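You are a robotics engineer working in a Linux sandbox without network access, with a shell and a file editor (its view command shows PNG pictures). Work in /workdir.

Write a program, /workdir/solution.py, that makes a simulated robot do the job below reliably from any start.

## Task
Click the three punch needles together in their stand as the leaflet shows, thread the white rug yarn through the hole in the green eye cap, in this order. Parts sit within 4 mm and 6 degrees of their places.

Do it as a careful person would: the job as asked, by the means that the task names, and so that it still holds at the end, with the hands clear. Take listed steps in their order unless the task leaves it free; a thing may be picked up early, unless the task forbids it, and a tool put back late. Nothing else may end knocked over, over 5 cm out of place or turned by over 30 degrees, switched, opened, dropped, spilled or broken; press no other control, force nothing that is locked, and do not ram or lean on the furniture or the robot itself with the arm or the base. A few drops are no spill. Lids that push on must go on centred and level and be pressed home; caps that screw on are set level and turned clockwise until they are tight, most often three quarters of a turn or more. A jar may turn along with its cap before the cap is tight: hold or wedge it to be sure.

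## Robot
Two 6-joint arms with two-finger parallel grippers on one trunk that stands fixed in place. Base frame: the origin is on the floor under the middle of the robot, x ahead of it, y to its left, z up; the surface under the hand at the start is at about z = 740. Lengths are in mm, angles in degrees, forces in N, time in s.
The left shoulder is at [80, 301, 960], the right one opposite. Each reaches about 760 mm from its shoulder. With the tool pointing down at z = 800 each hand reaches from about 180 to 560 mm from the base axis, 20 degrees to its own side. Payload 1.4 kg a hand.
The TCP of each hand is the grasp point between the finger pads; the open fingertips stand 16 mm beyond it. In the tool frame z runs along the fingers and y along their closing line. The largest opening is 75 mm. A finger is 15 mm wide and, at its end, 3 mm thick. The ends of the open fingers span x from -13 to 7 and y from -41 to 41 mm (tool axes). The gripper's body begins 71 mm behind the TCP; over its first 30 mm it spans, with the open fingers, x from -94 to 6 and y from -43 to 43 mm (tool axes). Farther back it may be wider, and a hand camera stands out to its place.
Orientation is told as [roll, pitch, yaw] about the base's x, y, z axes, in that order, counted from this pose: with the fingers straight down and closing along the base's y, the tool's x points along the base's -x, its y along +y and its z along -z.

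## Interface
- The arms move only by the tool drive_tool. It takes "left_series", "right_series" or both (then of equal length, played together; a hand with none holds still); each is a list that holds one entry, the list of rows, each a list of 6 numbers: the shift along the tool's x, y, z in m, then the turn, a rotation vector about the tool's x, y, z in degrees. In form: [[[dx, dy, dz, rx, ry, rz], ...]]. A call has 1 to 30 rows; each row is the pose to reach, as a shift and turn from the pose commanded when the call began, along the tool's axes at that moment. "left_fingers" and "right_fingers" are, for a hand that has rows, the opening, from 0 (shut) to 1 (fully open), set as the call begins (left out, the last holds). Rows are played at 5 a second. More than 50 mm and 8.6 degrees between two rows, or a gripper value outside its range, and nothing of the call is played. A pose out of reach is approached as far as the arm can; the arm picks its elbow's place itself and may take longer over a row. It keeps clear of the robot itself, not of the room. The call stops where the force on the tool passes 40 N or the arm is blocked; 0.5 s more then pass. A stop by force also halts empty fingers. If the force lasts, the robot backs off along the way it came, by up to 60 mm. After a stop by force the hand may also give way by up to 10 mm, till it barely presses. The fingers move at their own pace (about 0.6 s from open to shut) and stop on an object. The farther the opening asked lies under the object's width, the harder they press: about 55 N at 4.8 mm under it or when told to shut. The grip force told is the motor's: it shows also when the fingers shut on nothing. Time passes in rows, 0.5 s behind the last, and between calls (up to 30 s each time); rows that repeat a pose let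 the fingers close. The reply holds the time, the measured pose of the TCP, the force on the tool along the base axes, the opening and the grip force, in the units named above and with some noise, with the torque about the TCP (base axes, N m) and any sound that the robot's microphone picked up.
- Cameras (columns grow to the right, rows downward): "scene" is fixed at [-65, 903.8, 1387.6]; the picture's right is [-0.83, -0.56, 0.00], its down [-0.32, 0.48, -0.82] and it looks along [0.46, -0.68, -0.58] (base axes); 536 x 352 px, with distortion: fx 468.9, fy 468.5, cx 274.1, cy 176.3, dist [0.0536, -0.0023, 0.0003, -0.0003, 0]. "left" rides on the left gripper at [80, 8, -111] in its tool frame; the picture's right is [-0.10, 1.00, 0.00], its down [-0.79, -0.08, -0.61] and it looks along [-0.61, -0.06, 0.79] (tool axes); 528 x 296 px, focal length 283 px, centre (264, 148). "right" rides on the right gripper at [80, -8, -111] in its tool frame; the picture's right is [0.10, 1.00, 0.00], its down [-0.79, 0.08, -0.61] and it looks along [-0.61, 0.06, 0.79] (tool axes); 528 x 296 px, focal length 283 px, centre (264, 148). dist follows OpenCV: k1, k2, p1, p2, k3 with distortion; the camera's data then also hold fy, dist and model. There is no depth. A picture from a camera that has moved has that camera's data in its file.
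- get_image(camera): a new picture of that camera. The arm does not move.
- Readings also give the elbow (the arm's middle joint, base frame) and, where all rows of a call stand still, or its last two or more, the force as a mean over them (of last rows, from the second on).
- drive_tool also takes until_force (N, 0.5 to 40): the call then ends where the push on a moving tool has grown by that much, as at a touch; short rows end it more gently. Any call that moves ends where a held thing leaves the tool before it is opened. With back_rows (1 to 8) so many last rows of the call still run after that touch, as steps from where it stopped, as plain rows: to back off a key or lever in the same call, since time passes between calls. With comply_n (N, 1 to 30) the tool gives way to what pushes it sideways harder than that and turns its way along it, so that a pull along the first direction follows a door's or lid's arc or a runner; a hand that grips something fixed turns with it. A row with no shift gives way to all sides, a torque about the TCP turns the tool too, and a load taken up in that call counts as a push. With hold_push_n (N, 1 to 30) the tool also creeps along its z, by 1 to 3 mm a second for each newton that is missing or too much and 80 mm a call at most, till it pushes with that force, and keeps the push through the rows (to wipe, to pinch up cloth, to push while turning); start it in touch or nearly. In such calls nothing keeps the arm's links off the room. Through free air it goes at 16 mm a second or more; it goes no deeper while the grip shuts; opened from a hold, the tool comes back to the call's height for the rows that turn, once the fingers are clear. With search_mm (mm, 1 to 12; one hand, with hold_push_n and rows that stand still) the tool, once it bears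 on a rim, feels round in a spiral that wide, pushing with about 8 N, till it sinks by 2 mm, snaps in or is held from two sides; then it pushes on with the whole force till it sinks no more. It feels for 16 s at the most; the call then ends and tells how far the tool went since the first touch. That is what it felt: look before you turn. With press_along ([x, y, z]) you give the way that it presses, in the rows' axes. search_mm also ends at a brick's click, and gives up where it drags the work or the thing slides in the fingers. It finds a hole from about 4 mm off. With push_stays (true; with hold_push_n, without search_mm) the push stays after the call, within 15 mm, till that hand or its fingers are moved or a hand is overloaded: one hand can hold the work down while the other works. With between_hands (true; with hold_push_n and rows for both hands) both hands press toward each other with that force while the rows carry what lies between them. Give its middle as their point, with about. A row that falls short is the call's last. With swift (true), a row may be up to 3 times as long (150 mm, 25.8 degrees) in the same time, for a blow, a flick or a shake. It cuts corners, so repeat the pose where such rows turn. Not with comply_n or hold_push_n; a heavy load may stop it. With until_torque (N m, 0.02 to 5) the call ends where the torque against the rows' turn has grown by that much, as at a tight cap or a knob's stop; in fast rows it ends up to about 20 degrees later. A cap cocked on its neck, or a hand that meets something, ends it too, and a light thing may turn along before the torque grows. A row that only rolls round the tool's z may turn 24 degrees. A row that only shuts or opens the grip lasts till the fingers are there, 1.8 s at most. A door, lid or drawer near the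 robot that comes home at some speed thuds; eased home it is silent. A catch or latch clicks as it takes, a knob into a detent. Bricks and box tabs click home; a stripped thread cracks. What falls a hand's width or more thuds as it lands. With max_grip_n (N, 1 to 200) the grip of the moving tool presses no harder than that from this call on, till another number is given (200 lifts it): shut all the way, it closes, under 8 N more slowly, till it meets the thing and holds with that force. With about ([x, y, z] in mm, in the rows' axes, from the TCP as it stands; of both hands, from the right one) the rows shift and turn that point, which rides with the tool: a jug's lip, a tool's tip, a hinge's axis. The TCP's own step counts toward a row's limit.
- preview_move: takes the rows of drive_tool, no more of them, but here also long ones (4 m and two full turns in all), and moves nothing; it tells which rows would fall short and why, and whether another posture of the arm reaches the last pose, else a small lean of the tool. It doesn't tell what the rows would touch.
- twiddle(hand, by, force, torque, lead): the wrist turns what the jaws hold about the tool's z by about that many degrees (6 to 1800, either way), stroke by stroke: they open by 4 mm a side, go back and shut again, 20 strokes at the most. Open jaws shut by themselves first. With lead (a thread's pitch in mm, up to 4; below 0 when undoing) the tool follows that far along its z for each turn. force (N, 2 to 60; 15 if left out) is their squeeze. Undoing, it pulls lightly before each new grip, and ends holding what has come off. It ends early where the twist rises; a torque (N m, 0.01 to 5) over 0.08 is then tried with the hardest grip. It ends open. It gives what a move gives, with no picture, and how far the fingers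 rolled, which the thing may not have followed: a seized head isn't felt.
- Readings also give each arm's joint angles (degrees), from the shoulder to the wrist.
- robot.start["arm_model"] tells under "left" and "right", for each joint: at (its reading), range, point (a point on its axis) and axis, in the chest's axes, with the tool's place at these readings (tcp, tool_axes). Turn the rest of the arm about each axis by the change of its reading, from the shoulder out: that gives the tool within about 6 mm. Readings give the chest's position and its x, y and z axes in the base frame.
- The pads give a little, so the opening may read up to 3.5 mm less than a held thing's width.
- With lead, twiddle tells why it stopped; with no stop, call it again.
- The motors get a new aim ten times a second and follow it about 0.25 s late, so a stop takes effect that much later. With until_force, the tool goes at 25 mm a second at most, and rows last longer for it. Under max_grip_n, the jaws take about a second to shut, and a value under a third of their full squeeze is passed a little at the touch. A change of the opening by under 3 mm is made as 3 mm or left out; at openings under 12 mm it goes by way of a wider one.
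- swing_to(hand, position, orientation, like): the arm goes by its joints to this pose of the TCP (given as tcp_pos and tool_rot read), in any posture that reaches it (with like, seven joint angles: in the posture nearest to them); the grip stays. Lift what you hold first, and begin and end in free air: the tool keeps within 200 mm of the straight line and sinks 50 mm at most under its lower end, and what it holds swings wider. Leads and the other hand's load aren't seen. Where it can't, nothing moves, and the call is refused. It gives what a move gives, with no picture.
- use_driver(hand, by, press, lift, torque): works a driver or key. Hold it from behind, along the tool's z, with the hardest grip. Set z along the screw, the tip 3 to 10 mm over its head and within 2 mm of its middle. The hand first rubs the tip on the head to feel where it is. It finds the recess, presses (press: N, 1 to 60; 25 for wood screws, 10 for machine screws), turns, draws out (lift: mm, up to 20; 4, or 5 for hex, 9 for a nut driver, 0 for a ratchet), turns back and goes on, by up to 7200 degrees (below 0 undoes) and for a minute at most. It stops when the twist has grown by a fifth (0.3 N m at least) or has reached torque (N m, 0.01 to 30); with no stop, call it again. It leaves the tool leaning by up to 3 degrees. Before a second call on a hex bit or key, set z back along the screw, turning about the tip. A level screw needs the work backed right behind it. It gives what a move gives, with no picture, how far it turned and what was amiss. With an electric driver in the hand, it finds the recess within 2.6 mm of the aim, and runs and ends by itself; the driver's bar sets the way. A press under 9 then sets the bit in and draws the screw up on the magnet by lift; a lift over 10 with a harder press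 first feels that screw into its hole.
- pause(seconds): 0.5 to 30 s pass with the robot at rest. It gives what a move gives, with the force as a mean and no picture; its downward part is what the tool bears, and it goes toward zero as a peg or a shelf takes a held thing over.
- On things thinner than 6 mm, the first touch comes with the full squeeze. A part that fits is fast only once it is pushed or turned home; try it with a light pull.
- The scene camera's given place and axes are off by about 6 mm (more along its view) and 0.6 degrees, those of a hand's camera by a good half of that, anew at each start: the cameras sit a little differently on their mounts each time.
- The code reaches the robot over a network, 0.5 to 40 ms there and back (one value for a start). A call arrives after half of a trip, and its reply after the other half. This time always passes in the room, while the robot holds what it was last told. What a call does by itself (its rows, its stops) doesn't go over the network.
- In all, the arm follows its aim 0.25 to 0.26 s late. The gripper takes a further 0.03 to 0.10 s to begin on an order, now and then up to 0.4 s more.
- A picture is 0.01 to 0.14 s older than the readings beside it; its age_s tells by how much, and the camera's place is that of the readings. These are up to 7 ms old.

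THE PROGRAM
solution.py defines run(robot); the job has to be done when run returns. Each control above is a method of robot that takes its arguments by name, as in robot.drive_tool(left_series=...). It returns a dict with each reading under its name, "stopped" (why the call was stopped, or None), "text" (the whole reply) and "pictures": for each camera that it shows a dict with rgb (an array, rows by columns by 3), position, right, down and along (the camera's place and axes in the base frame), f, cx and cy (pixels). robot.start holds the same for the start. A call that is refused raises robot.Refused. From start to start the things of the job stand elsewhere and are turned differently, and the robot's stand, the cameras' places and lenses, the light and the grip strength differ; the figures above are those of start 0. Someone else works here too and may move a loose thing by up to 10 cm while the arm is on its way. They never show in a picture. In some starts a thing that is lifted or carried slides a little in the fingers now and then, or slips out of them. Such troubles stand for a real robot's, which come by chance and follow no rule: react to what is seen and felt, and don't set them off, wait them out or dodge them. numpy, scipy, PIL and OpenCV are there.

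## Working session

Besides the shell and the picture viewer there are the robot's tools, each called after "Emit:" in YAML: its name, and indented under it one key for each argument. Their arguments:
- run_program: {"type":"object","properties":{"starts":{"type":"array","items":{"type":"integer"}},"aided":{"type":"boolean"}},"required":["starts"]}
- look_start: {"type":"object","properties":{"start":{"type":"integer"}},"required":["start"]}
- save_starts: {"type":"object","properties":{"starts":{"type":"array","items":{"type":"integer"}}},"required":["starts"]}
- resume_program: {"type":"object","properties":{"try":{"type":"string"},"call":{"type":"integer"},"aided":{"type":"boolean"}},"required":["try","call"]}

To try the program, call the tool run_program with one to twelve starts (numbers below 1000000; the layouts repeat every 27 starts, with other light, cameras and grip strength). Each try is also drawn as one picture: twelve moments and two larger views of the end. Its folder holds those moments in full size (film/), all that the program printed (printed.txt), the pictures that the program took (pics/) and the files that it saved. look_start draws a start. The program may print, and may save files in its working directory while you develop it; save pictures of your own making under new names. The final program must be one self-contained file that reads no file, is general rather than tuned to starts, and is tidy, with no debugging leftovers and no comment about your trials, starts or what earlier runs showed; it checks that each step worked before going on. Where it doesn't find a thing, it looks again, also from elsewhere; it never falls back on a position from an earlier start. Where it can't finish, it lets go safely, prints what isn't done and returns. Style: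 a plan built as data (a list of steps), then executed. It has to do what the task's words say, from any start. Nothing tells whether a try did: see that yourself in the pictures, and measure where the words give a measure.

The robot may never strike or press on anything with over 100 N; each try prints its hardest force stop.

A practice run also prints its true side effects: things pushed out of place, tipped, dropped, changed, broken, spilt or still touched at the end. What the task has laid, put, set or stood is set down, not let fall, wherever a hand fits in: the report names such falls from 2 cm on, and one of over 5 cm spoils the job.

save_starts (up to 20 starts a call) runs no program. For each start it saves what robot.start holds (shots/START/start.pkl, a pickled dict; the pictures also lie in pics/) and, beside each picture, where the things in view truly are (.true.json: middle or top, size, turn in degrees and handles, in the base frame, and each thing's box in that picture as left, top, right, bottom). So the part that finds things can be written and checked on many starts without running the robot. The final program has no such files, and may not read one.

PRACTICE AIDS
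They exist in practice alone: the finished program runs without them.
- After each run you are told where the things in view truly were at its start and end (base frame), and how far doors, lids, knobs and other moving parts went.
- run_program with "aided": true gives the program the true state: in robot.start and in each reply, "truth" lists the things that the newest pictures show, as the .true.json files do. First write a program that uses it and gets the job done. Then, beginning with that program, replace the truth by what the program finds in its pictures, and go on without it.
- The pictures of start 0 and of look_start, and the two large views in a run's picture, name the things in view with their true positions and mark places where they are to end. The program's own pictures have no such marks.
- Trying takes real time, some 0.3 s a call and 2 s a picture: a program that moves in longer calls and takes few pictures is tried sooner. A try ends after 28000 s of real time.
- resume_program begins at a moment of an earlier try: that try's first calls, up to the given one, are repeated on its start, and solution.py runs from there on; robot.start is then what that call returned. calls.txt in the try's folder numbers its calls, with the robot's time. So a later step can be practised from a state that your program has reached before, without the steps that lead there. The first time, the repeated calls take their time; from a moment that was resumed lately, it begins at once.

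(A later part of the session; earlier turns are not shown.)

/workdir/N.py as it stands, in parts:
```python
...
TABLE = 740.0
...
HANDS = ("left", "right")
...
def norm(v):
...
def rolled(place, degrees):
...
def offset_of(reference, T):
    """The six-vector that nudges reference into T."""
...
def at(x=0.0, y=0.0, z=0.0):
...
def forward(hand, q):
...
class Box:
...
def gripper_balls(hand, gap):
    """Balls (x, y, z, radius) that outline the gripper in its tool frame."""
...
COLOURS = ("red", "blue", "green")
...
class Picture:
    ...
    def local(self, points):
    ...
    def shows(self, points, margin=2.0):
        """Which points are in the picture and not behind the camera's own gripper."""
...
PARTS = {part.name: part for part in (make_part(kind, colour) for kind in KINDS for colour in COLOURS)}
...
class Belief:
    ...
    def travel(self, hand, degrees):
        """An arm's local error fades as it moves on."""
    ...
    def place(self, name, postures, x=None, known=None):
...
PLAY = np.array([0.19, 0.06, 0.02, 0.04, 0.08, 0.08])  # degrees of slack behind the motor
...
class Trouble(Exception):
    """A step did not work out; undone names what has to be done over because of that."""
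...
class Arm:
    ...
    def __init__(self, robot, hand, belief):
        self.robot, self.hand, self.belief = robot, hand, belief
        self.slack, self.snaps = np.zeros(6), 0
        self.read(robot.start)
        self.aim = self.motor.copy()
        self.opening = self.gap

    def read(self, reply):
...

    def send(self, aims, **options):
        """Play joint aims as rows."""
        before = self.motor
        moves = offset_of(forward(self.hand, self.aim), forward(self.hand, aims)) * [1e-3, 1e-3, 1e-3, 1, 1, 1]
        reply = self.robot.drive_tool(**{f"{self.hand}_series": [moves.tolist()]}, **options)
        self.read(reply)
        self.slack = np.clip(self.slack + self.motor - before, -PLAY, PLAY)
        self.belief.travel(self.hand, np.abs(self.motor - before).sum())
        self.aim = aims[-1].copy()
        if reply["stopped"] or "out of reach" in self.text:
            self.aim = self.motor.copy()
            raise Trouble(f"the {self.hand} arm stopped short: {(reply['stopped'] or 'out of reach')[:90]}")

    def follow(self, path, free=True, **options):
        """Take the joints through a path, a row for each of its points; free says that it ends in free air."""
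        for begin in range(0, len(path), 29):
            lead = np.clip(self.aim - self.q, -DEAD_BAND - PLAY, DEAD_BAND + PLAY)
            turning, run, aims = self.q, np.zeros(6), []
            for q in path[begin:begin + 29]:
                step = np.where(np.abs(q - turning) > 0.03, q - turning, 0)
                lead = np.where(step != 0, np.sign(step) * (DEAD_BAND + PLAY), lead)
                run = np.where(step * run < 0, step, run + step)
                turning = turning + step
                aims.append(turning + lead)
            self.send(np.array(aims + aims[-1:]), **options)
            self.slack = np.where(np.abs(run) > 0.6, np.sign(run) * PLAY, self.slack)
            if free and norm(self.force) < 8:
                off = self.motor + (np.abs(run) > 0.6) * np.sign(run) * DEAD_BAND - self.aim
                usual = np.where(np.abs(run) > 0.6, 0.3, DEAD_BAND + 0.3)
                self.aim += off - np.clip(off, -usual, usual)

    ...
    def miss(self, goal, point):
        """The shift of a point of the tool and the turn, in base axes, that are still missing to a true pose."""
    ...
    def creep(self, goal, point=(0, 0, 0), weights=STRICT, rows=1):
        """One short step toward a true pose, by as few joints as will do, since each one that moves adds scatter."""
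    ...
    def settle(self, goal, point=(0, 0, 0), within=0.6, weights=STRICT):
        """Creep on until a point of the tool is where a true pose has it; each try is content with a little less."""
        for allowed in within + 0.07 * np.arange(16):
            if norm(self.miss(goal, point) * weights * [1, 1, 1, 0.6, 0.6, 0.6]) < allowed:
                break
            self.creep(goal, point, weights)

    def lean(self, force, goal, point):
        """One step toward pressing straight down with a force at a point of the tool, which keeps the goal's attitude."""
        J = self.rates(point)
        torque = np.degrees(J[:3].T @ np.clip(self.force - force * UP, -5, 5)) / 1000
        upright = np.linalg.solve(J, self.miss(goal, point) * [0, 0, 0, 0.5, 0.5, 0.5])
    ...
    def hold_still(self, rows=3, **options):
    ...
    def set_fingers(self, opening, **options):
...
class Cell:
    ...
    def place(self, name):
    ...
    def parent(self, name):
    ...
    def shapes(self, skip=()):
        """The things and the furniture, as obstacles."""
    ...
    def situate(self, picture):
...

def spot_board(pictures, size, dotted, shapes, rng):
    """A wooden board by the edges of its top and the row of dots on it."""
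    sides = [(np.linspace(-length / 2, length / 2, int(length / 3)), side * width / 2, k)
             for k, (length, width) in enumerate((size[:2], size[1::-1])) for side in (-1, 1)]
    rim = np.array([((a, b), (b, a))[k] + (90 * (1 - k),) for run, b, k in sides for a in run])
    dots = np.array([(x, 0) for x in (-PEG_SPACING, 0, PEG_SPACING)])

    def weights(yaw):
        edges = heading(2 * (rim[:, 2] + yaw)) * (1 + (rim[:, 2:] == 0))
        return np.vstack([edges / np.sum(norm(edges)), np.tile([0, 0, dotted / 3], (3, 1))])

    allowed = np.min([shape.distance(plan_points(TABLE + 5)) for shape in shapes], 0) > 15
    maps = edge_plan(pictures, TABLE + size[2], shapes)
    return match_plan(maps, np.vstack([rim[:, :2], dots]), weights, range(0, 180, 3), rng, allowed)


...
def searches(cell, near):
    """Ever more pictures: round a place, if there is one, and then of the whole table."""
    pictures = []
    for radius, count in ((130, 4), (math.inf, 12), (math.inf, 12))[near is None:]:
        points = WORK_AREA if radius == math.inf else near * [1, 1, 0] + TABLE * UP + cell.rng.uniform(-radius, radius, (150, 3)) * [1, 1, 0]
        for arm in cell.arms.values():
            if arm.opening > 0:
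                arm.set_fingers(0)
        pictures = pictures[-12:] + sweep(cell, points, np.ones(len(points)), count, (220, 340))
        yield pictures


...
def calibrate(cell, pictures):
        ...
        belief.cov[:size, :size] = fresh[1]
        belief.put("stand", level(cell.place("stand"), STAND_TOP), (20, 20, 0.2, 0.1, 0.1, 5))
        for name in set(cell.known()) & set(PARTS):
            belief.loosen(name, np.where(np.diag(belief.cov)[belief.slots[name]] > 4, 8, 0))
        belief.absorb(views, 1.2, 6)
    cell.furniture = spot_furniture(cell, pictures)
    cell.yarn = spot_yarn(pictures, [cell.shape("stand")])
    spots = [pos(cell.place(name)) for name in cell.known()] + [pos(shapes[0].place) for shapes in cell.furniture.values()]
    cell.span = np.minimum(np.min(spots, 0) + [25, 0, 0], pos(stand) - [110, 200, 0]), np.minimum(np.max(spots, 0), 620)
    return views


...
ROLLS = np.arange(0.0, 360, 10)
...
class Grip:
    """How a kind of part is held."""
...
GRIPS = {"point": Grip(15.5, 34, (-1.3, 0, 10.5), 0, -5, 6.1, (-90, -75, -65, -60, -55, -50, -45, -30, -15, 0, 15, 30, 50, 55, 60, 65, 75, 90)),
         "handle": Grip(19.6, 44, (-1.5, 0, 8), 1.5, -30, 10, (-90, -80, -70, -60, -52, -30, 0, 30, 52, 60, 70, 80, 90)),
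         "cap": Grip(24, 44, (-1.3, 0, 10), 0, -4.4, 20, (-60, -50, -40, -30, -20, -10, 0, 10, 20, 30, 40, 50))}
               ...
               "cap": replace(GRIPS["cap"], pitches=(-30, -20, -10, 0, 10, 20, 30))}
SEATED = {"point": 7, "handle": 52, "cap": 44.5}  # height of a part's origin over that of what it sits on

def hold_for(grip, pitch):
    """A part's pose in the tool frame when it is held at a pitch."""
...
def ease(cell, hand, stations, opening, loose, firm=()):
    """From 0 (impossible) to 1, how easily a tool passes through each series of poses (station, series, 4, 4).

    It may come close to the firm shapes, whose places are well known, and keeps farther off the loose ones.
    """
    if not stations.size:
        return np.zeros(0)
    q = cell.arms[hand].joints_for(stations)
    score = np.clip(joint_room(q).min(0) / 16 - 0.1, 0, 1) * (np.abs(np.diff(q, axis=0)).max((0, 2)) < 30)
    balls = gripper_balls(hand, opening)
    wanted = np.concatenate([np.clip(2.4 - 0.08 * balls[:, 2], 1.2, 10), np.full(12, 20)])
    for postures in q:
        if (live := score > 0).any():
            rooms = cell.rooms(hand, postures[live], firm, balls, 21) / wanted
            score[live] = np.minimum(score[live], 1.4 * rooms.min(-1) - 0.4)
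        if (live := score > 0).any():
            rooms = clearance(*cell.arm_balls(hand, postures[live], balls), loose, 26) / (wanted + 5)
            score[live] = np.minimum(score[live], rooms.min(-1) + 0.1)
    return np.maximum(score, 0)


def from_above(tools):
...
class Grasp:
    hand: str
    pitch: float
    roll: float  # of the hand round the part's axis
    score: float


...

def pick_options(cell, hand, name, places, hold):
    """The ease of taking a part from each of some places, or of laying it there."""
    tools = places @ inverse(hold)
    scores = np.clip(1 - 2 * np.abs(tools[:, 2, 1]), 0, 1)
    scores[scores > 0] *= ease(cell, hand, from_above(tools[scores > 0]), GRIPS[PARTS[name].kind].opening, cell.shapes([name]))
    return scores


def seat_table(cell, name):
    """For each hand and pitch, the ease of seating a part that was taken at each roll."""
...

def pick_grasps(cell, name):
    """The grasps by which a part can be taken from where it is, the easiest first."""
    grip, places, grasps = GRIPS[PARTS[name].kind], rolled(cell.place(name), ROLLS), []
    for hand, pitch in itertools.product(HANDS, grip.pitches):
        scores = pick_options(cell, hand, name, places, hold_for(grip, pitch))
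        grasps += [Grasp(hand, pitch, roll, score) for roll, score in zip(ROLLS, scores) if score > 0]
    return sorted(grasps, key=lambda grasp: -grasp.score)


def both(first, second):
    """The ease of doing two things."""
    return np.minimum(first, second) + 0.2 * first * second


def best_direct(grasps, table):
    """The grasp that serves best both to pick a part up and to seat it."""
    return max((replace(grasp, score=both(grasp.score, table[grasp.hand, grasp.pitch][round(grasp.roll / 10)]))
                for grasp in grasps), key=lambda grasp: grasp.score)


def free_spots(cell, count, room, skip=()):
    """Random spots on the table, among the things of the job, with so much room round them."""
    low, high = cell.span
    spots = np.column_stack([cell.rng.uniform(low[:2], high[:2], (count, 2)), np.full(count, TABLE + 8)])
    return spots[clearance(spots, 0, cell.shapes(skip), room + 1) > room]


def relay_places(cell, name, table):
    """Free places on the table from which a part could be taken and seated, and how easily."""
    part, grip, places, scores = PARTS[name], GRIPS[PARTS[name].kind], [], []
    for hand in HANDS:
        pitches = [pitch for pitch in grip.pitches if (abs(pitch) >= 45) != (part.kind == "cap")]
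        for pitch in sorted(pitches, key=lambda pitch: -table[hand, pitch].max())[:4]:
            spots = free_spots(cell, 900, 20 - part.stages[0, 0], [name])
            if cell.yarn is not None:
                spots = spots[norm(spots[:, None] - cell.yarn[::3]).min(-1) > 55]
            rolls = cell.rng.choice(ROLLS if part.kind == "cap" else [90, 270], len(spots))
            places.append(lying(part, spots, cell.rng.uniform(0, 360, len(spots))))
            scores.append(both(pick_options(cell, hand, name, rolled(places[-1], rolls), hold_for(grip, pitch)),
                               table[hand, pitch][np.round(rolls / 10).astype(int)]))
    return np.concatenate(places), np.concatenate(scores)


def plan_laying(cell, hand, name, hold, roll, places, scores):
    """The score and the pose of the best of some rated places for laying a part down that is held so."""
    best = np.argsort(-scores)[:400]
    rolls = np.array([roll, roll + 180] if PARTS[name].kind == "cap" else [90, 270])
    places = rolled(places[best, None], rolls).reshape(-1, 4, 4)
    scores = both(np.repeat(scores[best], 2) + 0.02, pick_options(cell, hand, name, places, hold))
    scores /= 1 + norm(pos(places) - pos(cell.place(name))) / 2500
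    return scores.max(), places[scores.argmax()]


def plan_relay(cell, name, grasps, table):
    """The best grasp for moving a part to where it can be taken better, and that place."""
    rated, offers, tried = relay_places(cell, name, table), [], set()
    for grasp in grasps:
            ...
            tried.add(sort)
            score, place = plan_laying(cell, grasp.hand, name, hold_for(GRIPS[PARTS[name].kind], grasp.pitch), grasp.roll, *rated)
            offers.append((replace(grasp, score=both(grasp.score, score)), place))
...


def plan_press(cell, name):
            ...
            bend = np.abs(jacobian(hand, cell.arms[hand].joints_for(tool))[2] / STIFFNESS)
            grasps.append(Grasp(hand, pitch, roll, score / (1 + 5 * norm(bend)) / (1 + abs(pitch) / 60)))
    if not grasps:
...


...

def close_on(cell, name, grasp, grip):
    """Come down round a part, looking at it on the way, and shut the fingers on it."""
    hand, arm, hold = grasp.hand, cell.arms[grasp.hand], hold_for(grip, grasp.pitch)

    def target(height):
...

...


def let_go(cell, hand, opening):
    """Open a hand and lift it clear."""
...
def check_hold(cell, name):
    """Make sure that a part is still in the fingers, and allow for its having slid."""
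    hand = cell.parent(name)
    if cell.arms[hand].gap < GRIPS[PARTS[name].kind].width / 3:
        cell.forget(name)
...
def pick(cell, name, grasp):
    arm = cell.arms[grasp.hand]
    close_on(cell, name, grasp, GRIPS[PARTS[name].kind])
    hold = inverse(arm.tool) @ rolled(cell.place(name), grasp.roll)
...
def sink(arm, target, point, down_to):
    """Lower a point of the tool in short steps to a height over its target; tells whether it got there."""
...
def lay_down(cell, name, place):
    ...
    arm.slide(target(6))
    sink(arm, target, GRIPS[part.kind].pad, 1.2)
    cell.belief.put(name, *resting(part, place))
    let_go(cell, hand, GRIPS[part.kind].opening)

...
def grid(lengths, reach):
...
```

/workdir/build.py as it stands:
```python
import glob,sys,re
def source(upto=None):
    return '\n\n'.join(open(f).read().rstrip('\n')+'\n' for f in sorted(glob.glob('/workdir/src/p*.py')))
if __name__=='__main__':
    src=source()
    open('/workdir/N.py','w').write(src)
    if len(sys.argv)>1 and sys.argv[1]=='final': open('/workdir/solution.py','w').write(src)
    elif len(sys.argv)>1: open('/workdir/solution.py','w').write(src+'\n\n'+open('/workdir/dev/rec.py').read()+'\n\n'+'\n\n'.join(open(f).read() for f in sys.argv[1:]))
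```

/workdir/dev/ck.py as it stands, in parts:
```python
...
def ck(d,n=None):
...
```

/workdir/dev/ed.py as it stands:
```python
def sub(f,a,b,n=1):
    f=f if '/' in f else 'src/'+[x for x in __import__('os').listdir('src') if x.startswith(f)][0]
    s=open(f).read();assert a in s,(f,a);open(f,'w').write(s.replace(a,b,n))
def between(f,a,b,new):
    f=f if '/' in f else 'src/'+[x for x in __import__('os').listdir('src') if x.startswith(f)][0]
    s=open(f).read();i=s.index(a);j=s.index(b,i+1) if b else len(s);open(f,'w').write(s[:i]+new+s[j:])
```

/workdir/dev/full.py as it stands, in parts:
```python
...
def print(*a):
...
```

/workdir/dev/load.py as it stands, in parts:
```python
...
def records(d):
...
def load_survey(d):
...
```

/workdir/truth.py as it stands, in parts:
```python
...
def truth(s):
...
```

Emit:
run_program:
  starts: [0,18]
  aided: true

```text
start 0: the program ran to its end; ended at 295 s after 174 calls; force stops 0; side effects: kit tray is still touched; picture: runs/030_start0/film.png
truly, at the start (base frame, mm): needle stand middle [514.0, 172.0, 763.0], turned 98.0 degrees; red needle point middle [482.0, 600.0, 748.0], turned 48.0 degrees; blue needle point middle [371.0, 197.0, 748.0], turned 162.0 degrees; green needle point middle [413.0, 464.0, 748.0], turned -56.0 degrees; red needle handle middle [436.0, 133.0, 753.0], turned -32.0 degrees; red eye cap middle [311.0, 30.0, 753.0], turned -177.0 degrees; blue needle handle middle [297.0, 190.0, 753.0], turned -122.0 degrees; blue eye cap middle [423.0, 223.0, 753.0], turned -4.0 degrees; green needle handle middle [354.0, 250.0, 753.0], turned 129.0 degrees; green eye cap middle [253.0, 440.0, 753.0], turned 20.0 degrees; white rug yarn middle [523.0, -133.0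, 743.0]; point block middle [481.0, 405.0, 760.0], turned -90.0 degrees; handle rest middle [431.0, -50.0, 750.0], turned -90.0 degrees; needle leaflet middle [709.0, 259.0, 873.0], turned -94.0 degrees; rug wool skein middle [610.0, -134.0, 775.0], turned -60.0 degrees
truly, at the end (base frame, mm): needle stand middle [514.0, 172.0, 763.0], turned 98.0 degrees; red needle point middle [482.0, 600.0, 748.0], turned 48.0 degrees; green needle point middle [413.0, 464.0, 748.0], turned -56.0 degrees; red eye cap middle [311.0, 30.0, 753.0], turned -177.0 degrees; blue needle handle middle [297.0, 190.0, 753.0], turned -122.0 degrees; green eye cap middle [253.0, 440.0, 753.0], turned 20.0 degrees; white rug yarn middle [523.0, -133.0, 743.0]; point block middle [481.0, 405.0, 760.0], turned -90.0 degrees; project tray middle [616.0, 805.0, 767.0], turned -90.0 degrees; needle leaflet middle [709.0, 259.0, 873.0], turned -94.0 degrees
END calls 162 t 294 cpu 30 fails 5 left 21 ['put the red point in its place']

start 18: the program ran to its end; ended at 384 s after 180 calls; force stops 0; side effects: none; picture: runs/030_start18/film.png
truly, at the start (base frame, mm): needle stand middle [496.0, 230.0, 763.0], turned -90.0 degrees; red needle point middle [487.0, 520.0, 748.0], turned -148.0 degrees; blue needle point middle [420.0, 160.0, 748.0], turned -84.0 degrees; green needle point middle [311.0, 526.0, 748.0], turned 117.0 degrees; red needle handle middle [380.0, 212.0, 753.0], turned -79.0 degrees; red eye cap middle [592.0, 484.0, 753.0], turned 109.0 degrees; blue needle handle middle [405.0, 5.0, 753.0], turned -62.0 degrees; blue eye cap middle [261.0, 232.0, 753.0], turned -23.0 degrees; green needle handle middle [600.0, 129.0, 753.0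], turned 140.0 degrees; green eye cap middle [358.0, 295.0, 753.0], turned 3.0 degrees; white rug yarn middle [583.0, -57.0, 744.0]; handle rest middle [488.0, -17.0, 750.0], turned -78.0 degrees; point block middle [531.0, 455.0, 760.0], turned -90.0 degrees; rug wool skein middle [629.0, -71.0, 777.0], turned -104.0 degrees
truly, at the end (base frame, mm): needle stand middle [496.0, 230.0, 763.0], turned -90.0 degrees; red needle point middle [487.0, 520.0, 748.0], turned -148.0 degrees; blue needle point middle [504.0, 230.0, 782.0], turned 143.0 degrees; green needle point middle [311.0, 526.0, 748.0], turned 117.0 degrees; red needle handle middle [380.0, 212.0, 753.0], turned -79.0 degrees; red eye cap middle [592.0, 484.0, 753.0], turned 109.0 degrees; blue needle handle middle [405.0, 5.0, 753.0], turned -62.0 degrees; blue eye cap middle [261.0, 232.0, 753.0], turned -23.0 degrees; green needle handle middle [600.0, 129.0, 753.0], turned 140.0 degrees; green eye cap middle [358.0, 295.0, 753.0], turned 3.0 degrees; white rug yarn middle [583.0, -57.0, 744.0]; point block middle [531.0, 455.0, 760.0], turned -90.0 degrees
END calls 180 t 384 cpu 34 fails 6 left 21 ['put the red point in its place']
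```

```bash
cd /workdir && grep PRINT runs/030*/log.txt | cut -c1-230; grep -v "^ *fingers\|checkpoint" runs/030_start0/log.txt | cut -c1-170 | grep -A22 "set_in_place red point" | head -30;  grep -v "^ *fingers\|checkpoint" runs/030_start18/log.txt | cut -c1-170 | grep -A12 "set_in_place red point" | head -14
```

```text
runs/030_start0/log.txt:PRINT Could not put the red point in its place: the left arm stopped short: stopped in row 1 (left hand): the arm was blocked (hand on something outside); the command
runs/030_start0/log.txt:PRINT Could not put the red point in its place: the left arm stopped short: stopped in row 1 (left hand): the arm was blocked (hand on something outside); the command
runs/030_start0/log.txt:PRINT Could not put the red point in its place: row 1 steps farther than a row can; nothing moved
runs/030_start0/log.txt:PRINT While clearing the left hand: row 1 steps farther than a row can; nothing moved
runs/030_start0/log.txt:PRINT While clearing the left hand: row 1 steps farther than a row can; nothing moved
runs/030_start0/log.txt:PRINT While clearing the left hand: row 1 steps farther than a row can; nothing moved
runs/030_start0/log.txt:PRINT Could not put the red point in its place: row 1 steps farther than a row can; nothing moved
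runs/030_start0/log.txt:PRINT While clearing the left hand: row 1 steps farther than a row can; nothing moved
runs/030_start0/log.txt:PRINT While clearing the left hand: row 1 steps farther than a row can; nothing moved
runs/030_start0/log.txt:PRINT While clearing the left hand: row 1 steps farther than a row can; nothing moved
runs/030_start0/log.txt:PRINT Could not put the red point in its place: row 1 steps farther than a row can; nothing moved
runs/030_start0/log.txt:PRINT While clearing the left hand: row 1 steps farther than a row can; nothing moved
runs/030_start0/log.txt:PRINT While clearing the left hand: row 1 steps farther than a row can; nothing moved
runs/030_start0/log.txt:PRINT While clearing the left hand: row 1 steps farther than a row can; nothing moved
runs/030_start18/log.txt:PRINT Could not look the table over: the stand is not to be found
runs/030_start18/log.txt:PRINT Could not put the red point in its place: no hand can get at the red point
runs/030_start18/log.txt:PRINT Could not put the red point in its place: no hand can get at the red point
runs/030_start18/log.txt:PRINT Could not put the red point in its place: no hand can get at the red point
runs/030_start18/log.txt:PRINT Could not put the red point in its place: no hand can get at the red point
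runs/030_start18/log.txt:PRINT Could not put the red point in its place: no hand can get at the red point
>set_in_place red point [call 99]
  >locate red point [call 99]
    >confirm_part red point [call 99]
      look 33 l found 2 missed [] red point: 61/66 moved 0.1 err [-0.3  0.1  0.2] tilt 89/90 yaw 48 z 748
      look 34 l found 1 missed [] red point: 59/66 moved 0.2 err [-0.2  0.2  0.3] tilt 90/90 yaw 48 z 748
      >note_parts red point [call 103]
   direct left 55 270.0 1.2
  >pick red point left p55 r270 s1.20 [call 103]
    >close_on red point left p55 r270 s1.20 [call 103]
      look 35 l found 2 missed [] red point: 66/66 moved 0.0 err [0.1 0.6 0.3] tilt 90/90 yaw 48 z 748
      look 36 l found 2 missed [] red point: 60/66 moved 0.1 err [0.1 0.7 0.3] tilt 90/90 yaw 48 z 748
      TROUBLE the left arm stopped short: stopped in row 1 (left hand): the arm was blocked (hand on something outside); the command
    TROUBLE the left arm stopped short: stopped in row 1 (left hand): the arm was blocked (hand on something outside); the command
  TROUBLE the left arm stopped short: stopped in row 1 (left hand): the arm was blocked (hand on something outside); the command
PRINT Could not put the red point in its place: the left arm stopped short: stopped in row 1 (left hand): the arm was blocked (hand on something outside); the command
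>recover [call 119]
>set_in_place red point [call 121]
  >locate red point [call 121]
    >confirm_part red point [call 121]
      look 37 l found 1 missed [] red point: 58/61 moved 0.0 err [0.2 0.7 0.3] tilt 90/90 yaw 48 z 748
      look 38 l found 2 missed [] red point: 54/62 moved 0.0 err [0.2 0.6 0.4] tilt 90/90 yaw 48 z 748
      >note_parts red point [call 125]
   direct left 55 270.0 1.2
  >pick red point left p55 r270 s1.20 [call 125]
    >close_on red point left p55 r270 s1.20 [call 125]
      look 39 l found 2 missed [] red point: 66/66 moved 0.3 err [0.1 0.6 0.3] tilt 90/90 yaw 48 z 748
      look 40 l found 2 missed [] red point: 60/66 moved 0.1 err [0.1 0.7 0.3] tilt 90/90 yaw 48 z 748
      TROUBLE the left arm stopped short: stopped in row 1 (left hand): the arm was blocked (hand on something outside); the command
    TROUBLE the left arm stopped short: stopped in row 1 (left hand): the arm was blocked (hand on something outside); the command
  TROUBLE the left arm stopped short: stopped in row 1 (left hand): the arm was blocked (hand on something outside); the command
>set_in_place red point [call 150]
  >locate red point [call 150]
    >confirm_part red point [call 150]
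      look 53 l found 1 missed [] red point: 61/68 moved 0.1 err [0.9 0.4 0.2] tilt 90/90 yaw -148 z 748
      look 54 l found 1 missed [] red point: 63/66 moved 0.1 err [0.9 0.6 0.2] tilt 90/90 yaw -148 z 748
      >note_parts red point [call 154]
  TROUBLE no hand can get at the red point
PRINT Could not put the red point in its place: no hand can get at the red point
>recover [call 154]
>set_in_place red point [call 156]
  >locate red point [call 156]
    >confirm_part red point [call 156]
      look 55 l found 1 missed [] red point: 55/61 moved 0.2 err [1.  0.9 0.2] tilt 90/90 yaw -148 z 748
      look 56 l found 1 missed [] red point: 60/68 moved 0.2 err [0.8 0.8 0.2] tilt 90/90 yaw -148 z 748
```

View /workdir/runs/030_start0/film.png

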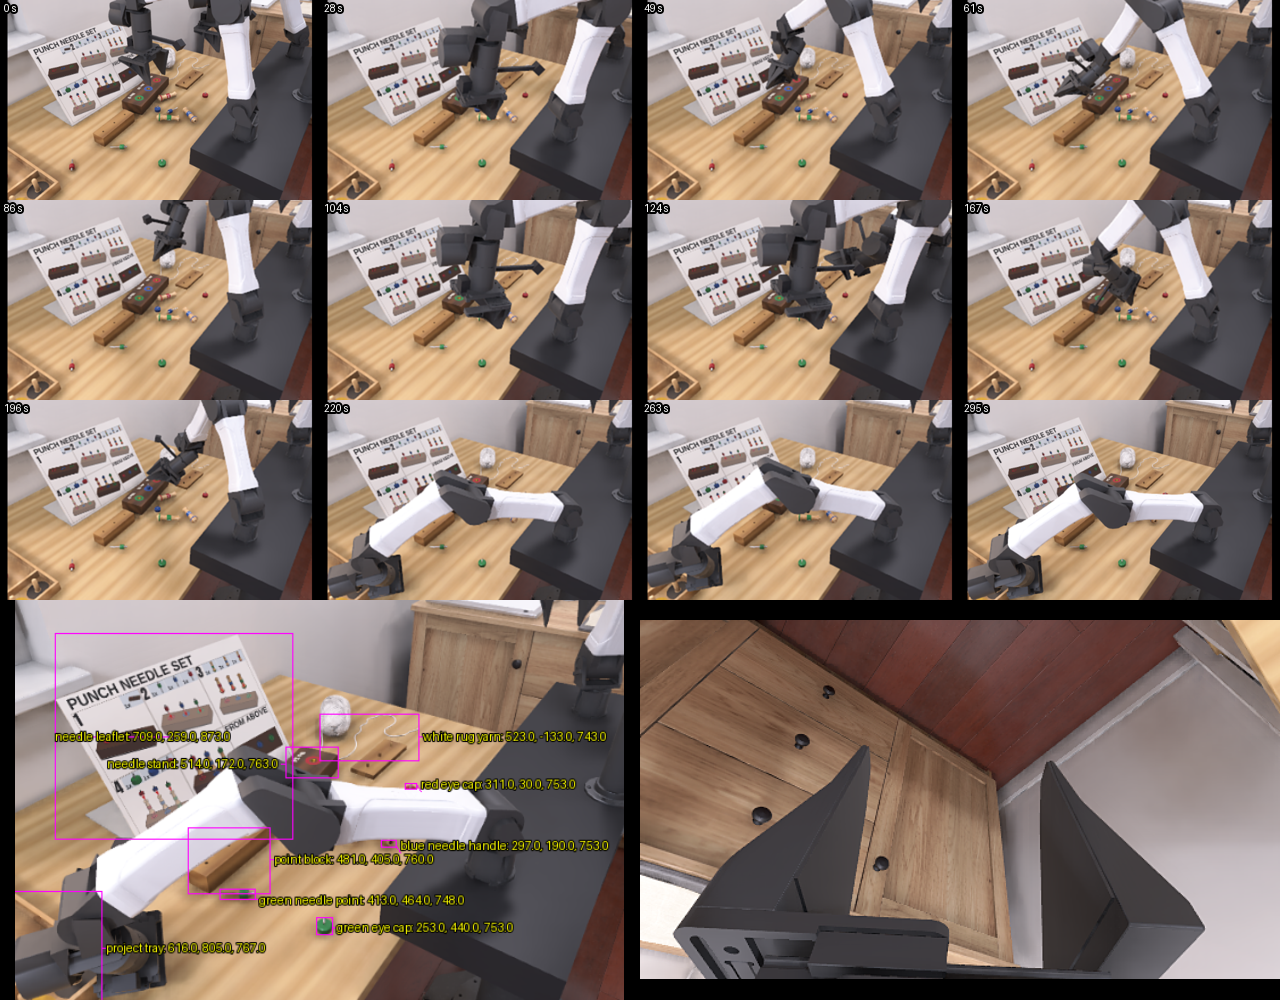

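```bash
cd /workdir && export OMP_NUM_THREADS=1 OPENBLAS_NUM_THREADS=1 && python3 - <<'E'
import sys;sys.path.insert(0,'dev')
from ck import *
names=set()
for s in range(27): names|=set(TR.truth(s))
print([n for n in names if 'needle' not in n and 'cap' not in n])
for s in range(27):
    T=TR.truth(s);t=T.get('project tray');b=T.get('point block')
    P=np.array([v['centre'] for k,v in T.items() if k.split()[0] in COLOURS])
    print(s,t and (np.round(t['centre']).tolist(),t['size'],t['yaw']),'block',b and np.round(b['centre'][:2]),'parts',P[:,:2].min(0),P[:,:2].max(0))
R=list(records('030_start0'))
for i,(n,kw,r) in enumerate(R):
    if 108<=i<=121 or i>=140: print(i,n,len(kw.get('left_series',[[]])[0]),np.round(r['left_tcp_pos']),np.round(r['left_ft_force']),np.round(np.delete(r['left_joint angles'],2)),(r.get('stopped') or '')[:200])
E
```

```text
['white rug yarn', 'handle rest', 'rug wool skein', 'point block']
0 None block [481. 405.] parts [253.  30.] [482. 600.]
1 None block None parts [371.  -5.] [707. 502.]
2 None block [581. 355.] parts [ 419. -164.] [652. 410.]
3 None block [531. 405.] parts [ 366. -206.] [611. 530.]
4 None block [531. 405.] parts [ 317. -203.] [581. 534.]
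5 None block [481. 455.] parts [253.  20.] [586. 544.]
6 None block [481. 355.] parts [303. -15.] [630. 407.]
7 None block [490. 338.] parts [364.   1.] [699. 395.]
8 None block [588. 399.] parts [353.  63.] [695. 529.]
9 None block [481. 405.] parts [246.  -8.] [594. 535.]
10 None block [553. 240.] parts [ 397. -306.] [682. 391.]
11 None block [481. 355.] parts [ 305. -173.] [622. 505.]
12 None block [481. 455.] parts [254.  71.] [585. 595.]
13 None block [495. 427.] parts [349. -98.] [614. 568.]
14 None block [581. 355.] parts [ 397. -255.] [721. 549.]
15 None block [581. 405.] parts [406.  74.] [665. 464.]
16 None block [531. 305.] parts [ 350. -236.] [712. 451.]
17 None block [531. 355.] parts [ 369. -137.] [616. 485.]
18 None block [531. 455.] parts [261.   5.] [600. 526.]
19 None block [481. 455.] parts [309. 119.] [591. 619.]
20 None block [531. 505.] parts [392. -64.] [681. 567.]
21 None block [531. 305.] parts [ 335. -272.] [607. 406.]
22 None block [481. 455.] parts [293.  92.] [584. 596.]
23 None block [581. 455.] parts [410.  26.] [707. 604.]
24 None block [429. 366.] parts [ 313. -251.] [622. 398.]
25 None block [531. 505.] parts [336.  19.] [615. 529.]
26 None block [498. 481.] parts [289.  17.] [576. 559.]
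108 drive_tool 6 [460. 619. 777.] [-1.  1.  5.] [-53.  70.  54.  57.  56.  83.] Traceback (most recent call last):
  File "<stdin>", line 12, in <module>
KeyError: 'left_tcp_pos'
```

```bash
cd /workdir && export OMP_NUM_THREADS=1 OPENBLAS_NUM_THREADS=1 && python3 - <<'E'
import sys;sys.path.insert(0,'dev')
from ck import *
R=list(records('030_start0'))
for i,(n,kw,r) in enumerate(R):
    if (108<=i<=121 or i>=154) and 'left_tcp_pos' in r: print(i,len(kw.get('left_series',[[]])[0]),np.round(r['left_tcp_pos']),np.round(r['left_ft_force']),np.round(np.delete(r['left_joint angles'],2)),np.round(np.array(kw['left_series'][0][-1])*[1e3,1e3,1e3,1,1,1],1),(r.get('stopped') or '')[:200])
print([t for r in R for t in (r[2].get('truth') or []) if 'tray' in t['name']][:1])
print({t['name'] for r in R for t in (r[2].get('truth') or []) if 'needle' not in t['name']})
ims=[]
for d in ('030_start0','030_start18'):
  _,pics=load_survey(d);cell=ck(d)
  for p in pics: cell.situate(p)
  tgt=np.array([560,760.,760]);ps=sorted([p for p in pics if p.shows(tgt,-60)],key=lambda p:norm(p.local(tgt)))[:3]
  ims+=[p.rgb.astype(np.uint8)[...,::-1] for p in ps]
plot.grid(ims,3,'v/m.png')
E
```

```text
108 6 [460. 619. 777.] [-1.  1.  5.] [-53.  70.  54.  57.  56.  83.] [-30.7   5.6  45.6  -0.7   0.1  -0.4] 
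110 5 [462. 621. 776.] [-6. -7.  8.] [-53.  71.  53.  58.  55.  82.] [-9.4 -6.   8.9  1.2 -1.1  1.9] 
111 1 [464. 621. 776.] [-2.  2. 14.] [-53.  70.  55.  55.  54.  83.] [-12.2   5.3  15.    0.4  -1.3  -1.7] 
112 1 [464. 622. 774.] [-4. -1. 17.] [-54.  69.  58.  52.  54.  84.] [-11.8   4.1  10.8   0.3  -2.2  -0.8] 
113 1 [461. 621. 774.] [-8. -8. 16.] [-53.  72.  51.  59.  55.  81.] [-4.7 12.1  1.7 -5.2 -1.2  0.6] 
114 1 [461. 622. 773.] [-4. -1. 20.] [-54.  72.  52.  58.  55.  81.] [-8.7  2.2 12.3  0.7 -1.1 -1. ] 
115 1 [462. 623. 772.] [-4. -1. 24.] [-54.  70.  55.  54.  55.  82.] [-7.4  2.3 10.4  0.5 -1.  -1.3] 
116 1 [462. 625. 771.] [-7. -7. 27.] [-54.  69.  58.  52.  55.  84.] [-6.6  3.5  9.   0.2 -1.  -1.5] 
117 1 [463. 623. 770.] [-10.  -9.  29.] [-53.  69.  57.  52.  55.  84.] [-5.6  5.8  9.6 -1.2 -0.5 -1. ] 
118 1 [462. 622. 766.] [-8. -6. 31.] [-53.  70.  57.  52.  55.  84.] [-5.1  5.7  8.9 -1.1 -0.5 -0.5] 
119 1 [462. 618. 780.] [-0. -1.  1.] [-54.  69.  57.  54.  53.  83.] [-3.4  3.4  5.5 -0.7 -0.4 -0.3] stopped in row 1 (left hand): the arm was blocked (hand on something outside); the commanded pose is now the measured one
120 9 [466. 616. 811.] [-1. -1. -2.] [-53.  65.  57.  57.  54.  84.] [ 39.7  -6.4 -43.9   0.4  -0.    0.4] 
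121 19 [192. 482. 997.] [1. 2. 2.] [-53. -10. 109.  71.  92.   2.] [  18.6  274.8 -229.3  -24.1  -33.7   81. ] 
155 5 [463. 621. 777.] [-5. -8.  9.] [-53.  71.  52.  58.  55.  82.] [-10.5  -5.6  10.5   0.9  -1.1  -0.3] 
156 1 [462. 623. 776.] [-1.  2. 13.] [-54.  70.  55.  55.  54.  82.] [-11.9   3.8  13.7   0.7  -1.5  -0.6] 
157 1 [463. 622. 775.] [-6. -6. 16.] [-54.  70.  55.  55.  54.  82.] [-11.1   4.8  13.6  -0.8  -1.2  -0.9] 
158 1 [463. 622. 774.] [-6. -5. 21.] [-54.  71.  54.  56.  54.  83.] [-10.1   4.6  12.6  -0.7  -1.1  -0.7] 
159 1 [463. 623. 773.] [-6. -2. 26.] [-54.  70.  55.  54.  54.  83.] [-9.   5.8 11.4  0.2 -1.3 -0.4] 
160 1 [463. 624. 772.] [-7. -3. 30.] [-54.  70.  57.  51.  53.  83.] [-8.8  5.3  9.2 -0.  -1.7 -0.9] 
161 1 [465. 623. 770.] [-7. -3. 31.] [-53.  69.  59.  50.  55.  84.] [-4.8  5.9  9.7 -1.  -3.3 -0.5] 
162 1 [460. 621. 770.] [-7. -6. 25.] [-53.  73.  49.  60.  56.  80.] [ 2.7 14.8 -8.4 -7.4  0.3  2.9] 
[{'name': 'project tray', 'centre': [616.0, 805.0, 767.0], 'size': [266.0, 348.0, 54.0], 'yaw': -90.0, 'tilt': 0, 'foot_top_z': [740.0, 794.0]}]
{'handle rest', 'project tray', 'yellow yarn cone', 'white rug yarn', 'blue eye cap', 'white yarn cone', 'rug wool skein', 'red yarn cone', 'point block', 'black yarn cone', 'green eye cap', 'red eye cap'}
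```

View /workdir/v/m.png

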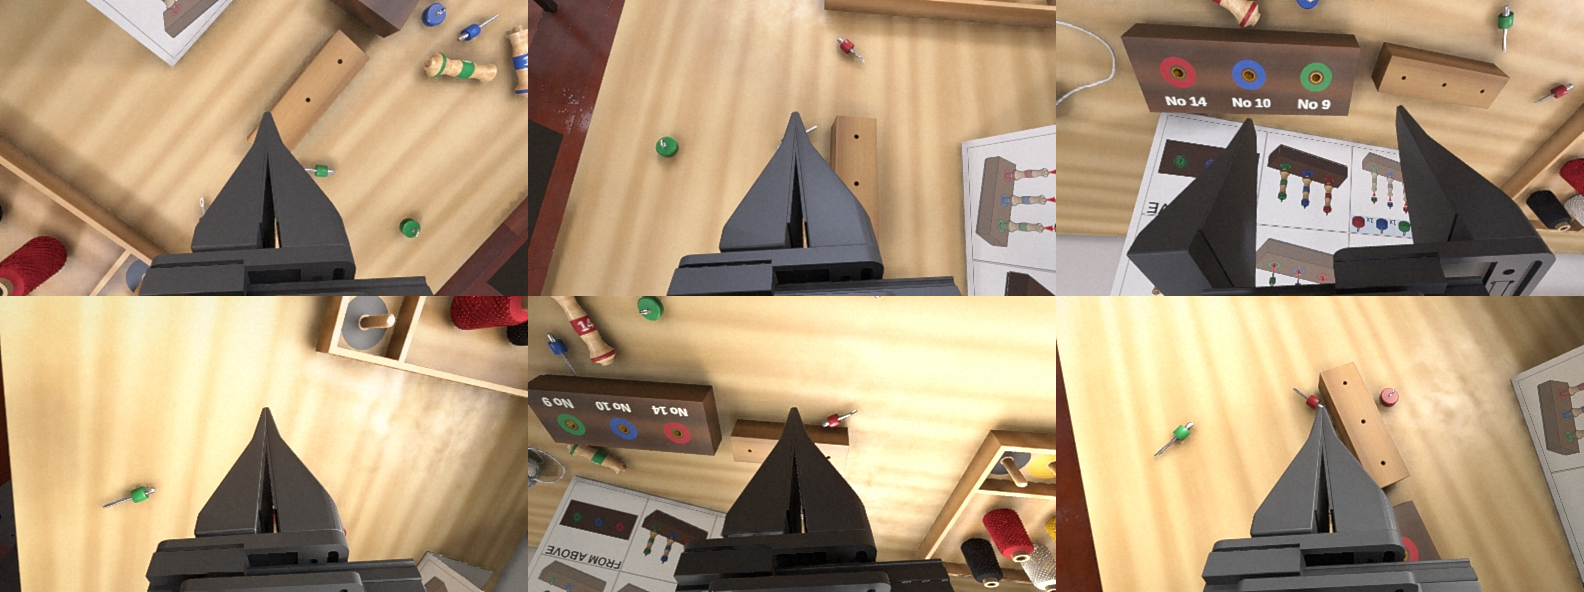

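```bash
cd /workdir && export OMP_NUM_THREADS=1 OPENBLAS_NUM_THREADS=1 && python3 - <<'E'
import sys;sys.path.insert(0,'dev')
from ck import *
R=list(records('030_start0'))
print({t['name']:(t['centre'],t.get('size')) for r in R for t in (r[2].get('truth') or []) if 'cone' in t['name']})
from ed import *
between('p6','    def send(self','    def follow','''    def send(self, aims, **options):
        """Play joint aims as rows, with more between those that lie too far apart."""
        aims = np.vstack([self.aim, aims])
        steps = offset_of(forward(self.hand, aims[:-1]), forward(self.hand, aims[1:]))
        counts = 1 + np.maximum(norm(steps[:, :3]) / 44, norm(steps[:, 3:]) / 7.6).astype(int)
        aims = np.vstack([np.linspace(a, b, count + 1)[1:] for a, b, count in zip(aims, aims[1:], counts)])
        for rows in np.split(aims, range(30, len(aims), 30)):
            before = self.motor
            moves = offset_of(forward(self.hand, self.aim), forward(self.hand, rows)) * [1e-3, 1e-3, 1e-3, 1, 1, 1]
            reply = self.robot.drive_tool(**{f"{self.hand}_series": [moves.tolist()]}, **options)
            self.read(reply)
            self.slack = np.clip(self.slack + self.motor - before, -PLAY, PLAY)
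            self.belief.travel(self.hand, np.abs(self.motor - before).sum())
            self.aim = rows[-1].copy()
            if reply["stopped"] or "out of reach" in self.text:
                self.aim = self.motor.copy()
                self.bumps.append(self.tool)
                raise Trouble(f"the {self.hand} arm stopped short")

''')
sub('p6','self.slack, self.snaps = np.zeros(6), 0','self.slack, self.snaps, self.bumps, self.grip = np.zeros(6), 0, [], None')
sub('p6','''                break
            self.creep(goal, point, weights)
''','''                break
            self.creep(goal, point, weights)
            if norm(self.force) > 12 and norm(self.miss(goal, point)[:3]) > 2.5:
                self.bumps.append(self.tool)
                raise Trouble(f"something is in the way of the {self.hand} hand")
''')
sub('p9','''    balls = gripper_balls(hand, opening)
    wanted''','''    for bump in cell.arms[hand].bumps:
        offsets = offset_of(bump, stations)
        score /= 1 + 9 * ((norm(offsets[..., :3]) < 35) & (norm(offsets[..., 3:]) < 22)).any(0)
    balls = gripper_balls(hand, opening)
    wanted''')
sub('p9','''SEATED = {''','''SPARE_GRIPS = {"point": [Grip(3, 10, (-1.3, 0, 10), -22, -99, 6.1, (-90, -70, 75, 90))],
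               "handle": [Grip(17, 27, (-1.3, 0, 8), middle, -99, 10, (-90, -70, 75, 90)) for middle in (-17, 20)],
               "cap": []}
SEATED = {''')
sub('p9','''    hand: str
    pitch: float''','''    hand: str
    grip: Grip
    pitch: float''')
sub('p9','''def pick_options(cell, hand, name, places, hold):''','''def pick_options(cell, hand, name, places, hold, opening):''')
sub('p9','''from_above(tools[scores > 0]), GRIPS[PARTS[name].kind].opening, cell.shapes([name]))''','''from_above(tools[scores > 0]), opening, cell.shapes([name]))''')
between('p9','def pick_grasps','def both','''def pick_grasps(cell, name):
    """The grasps by which a part can be taken from where it is, the easiest first."""
    usual, places, grasps = GRIPS[PARTS[name].kind], rolled(cell.place(name), ROLLS), []
    grips = [(usual, 1), (replace(usual, opening=usual.width + 7), 0.4)]
    grips += [(grip, 0.25) for grip in SPARE_GRIPS[PARTS[name].kind] if abs(places[0, 2, 2]) < 0.5]
    for hand, (grip, liking) in itertools.product(HANDS, grips):
        for pitch in grip.pitches:
            scores = liking * pick_options(cell, hand, name, places, hold_for(grip, pitch), grip.opening)
            grasps += [Grasp(hand, grip, pitch, roll, score) for roll, score in zip(ROLLS, scores) if score > 0]
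    return sorted(grasps, key=lambda grasp: -grasp.score)


''')
between('p9','def best_direct','def free_spots','''def best_direct(name, grasps, table):
    """The grasp that serves best both to pick a part up and to seat it."""
    def seating(grasp):
        fit = grasp.grip not in SPARE_GRIPS[PARTS[name].kind]
        return table[grasp.hand, grasp.pitch][round(grasp.roll / 10)] if fit else 0

    return max((replace(grasp, score=both(grasp.score, seating(grasp))) for grasp in grasps), key=lambda grasp: grasp.score)


''')
sub('p9','rolled(places[-1], rolls), hold_for(grip, pitch)),','rolled(places[-1], rolls), hold_for(grip, pitch), grip.opening),')
sub('p9','pick_options(cell, hand, name, places, hold))','pick_options(cell, hand, name, places, hold, GRIPS[PARTS[name].kind].opening))')
sub('p9','hold_for(GRIPS[PARTS[name].kind], grasp.pitch), grasp.roll, *rated)','hold_for(grasp.grip, grasp.pitch), grasp.roll, *rated)')
sub('p9','grasps.append(Grasp(hand, pitch, roll, score / (1','grasps.append(Grasp(hand, grip, pitch, roll, score / (1')
sub('pa','def close_on(cell, name, grasp, grip):','def close_on(cell, name, grasp):')
sub('pa','''    hand, arm, hold = grasp.hand, cell.arms[grasp.hand], hold_for(grip, grasp.pitch)
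''','''    hand, arm, grip, hold = grasp.hand, cell.arms[grasp.hand], grasp.grip, hold_for(grasp.grip, grasp.pitch)
''')
sub('pa','''    arm.set_fingers(0)
    arm.hold_still(2)
    if not -3.5''','''    arm.grip = grip
    arm.set_fingers(0)
    arm.hold_still(2)
    if not -3.5''')
sub('pa','''    hand = cell.parent(name)
    if cell.arms[hand].gap < GRIPS[PARTS[name].kind].width / 3:''','''    arm = cell.arms[cell.parent(name)]
    if arm.gap < min(arm.grip.width / 3, arm.grip.width - 4):''')
sub('pa','close_on(cell, name, grasp, GRIPS[PARTS[name].kind])','close_on(cell, name, grasp)')
sub('pa','close_on(cell, name, grasp, grip)','close_on(cell, name, grasp)',5)
sub('pa','sink(arm, target, GRIPS[part.kind].pad, 1.2)','sink(arm, target, arm.grip.pad, 1.8)')
sub('pa','let_go(cell, hand, GRIPS[part.kind].opening)','let_go(cell, hand, arm.grip.opening)')
sub('pa','best_direct(grasps, table)','best_direct(name, grasps, table)')
sub('p8_s','''    cell.span = np.minimum''','''    cell.furniture["beyond"] = beyond_shapes(np.max(spots, 0)[1])
    cell.span = np.minimum''')
sub('p8_a','''def spot_board(''','''def beyond_shapes(y):
    """Other people's things stand farther left than those of the job: low at first, then higher."""
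    return [Box(at(650, y + gap + 200, TABLE), np.array([600, 400, 2 * height])) for gap, height in ((62, 56), (110, 110))]


def spot_board(''')
E
python3 build.py dev/trace.py dev/full.py && python3 - <<'E'
import sys;sys.path.insert(0,'dev')
from ck import *
cell=ck('030_start18');name='red point'
for a in cell.arms.values(): a.bumps=[]
t=time.time();G=pick_grasps(cell,name);T=seat_table(cell,name);print(len(G),G[:3],time.time()-t);print(best_direct(name,G,T));print(plan_relay(cell,name,G,T))
E
```

```text
{'red yarn cone': ([606.0, 755.0, 789.0], [50.0, 50.0, 80.0]), 'black yarn cone': ([696.0, 755.0, 789.0], [50.0, 50.0, 80.0]), 'yellow yarn cone': ([606.0, 855.0, 789.0], [50.0, 50.0, 80.0]), 'white yarn cone': ([696.0, 855.0, 789.0], [50.0, 50.0, 80.0])}
8 [Grasp(hand='left', grip=Grip(width=3, opening=10, pad=(-1.3, 0, 10), middle=-22, floor=-99, depth=6.1, pitches=(-90, -70, 75, 90)), pitch=-90, roll=np.float64(90.0), score=np.float64(0.249986794633906)), Grasp(hand='left', grip=Grip(width=3, opening=10, pad=(-1.3, 0, 10), middle=-22, floor=-99, depth=6.1, pitches=(-90, -70, 75, 90)), pitch=-90, roll=np.float64(100.0), score=np.float64(0.1631889616544588)), Grasp(hand='left', grip=Grip(width=3, opening=10, pad=(-1.3, 0, 10), middle=-22, floor=-99, depth=6.1, pitches=(-90, -70, 75, 90)), pitch=90, roll=np.float64(280.0), score=np.float64(0.12452197845152123))] 0.42550039291381836
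Grasp(hand='left', grip=Grip(width=3, opening=10, pad=(-1.3, 0, 10), middle=-22, floor=-99, depth=6.1, pitches=(-90, -70, 75, 90)), pitch=-90, roll=np.float64(90.0), score=np.float64(0.0))
(Grasp(hand='left', grip=Grip(width=3, opening=10, pad=(-1.3, 0, 10), middle=-22, floor=-99, depth=6.1, pitches=(-90, -70, 75, 90)), pitch=-90, roll=np.float64(90.0), score=np.float64(0.3101490365868896)), array([[  0.  ,  -0.99,   0.12, 423.75],
       [  0.  ,  -0.12,  -0.99, 502.83],
       [  1.  ,   0.  ,   0.  , 748.  ],
       [  0.  ,   0.  ,   0.  ,   1.  ]]))
```

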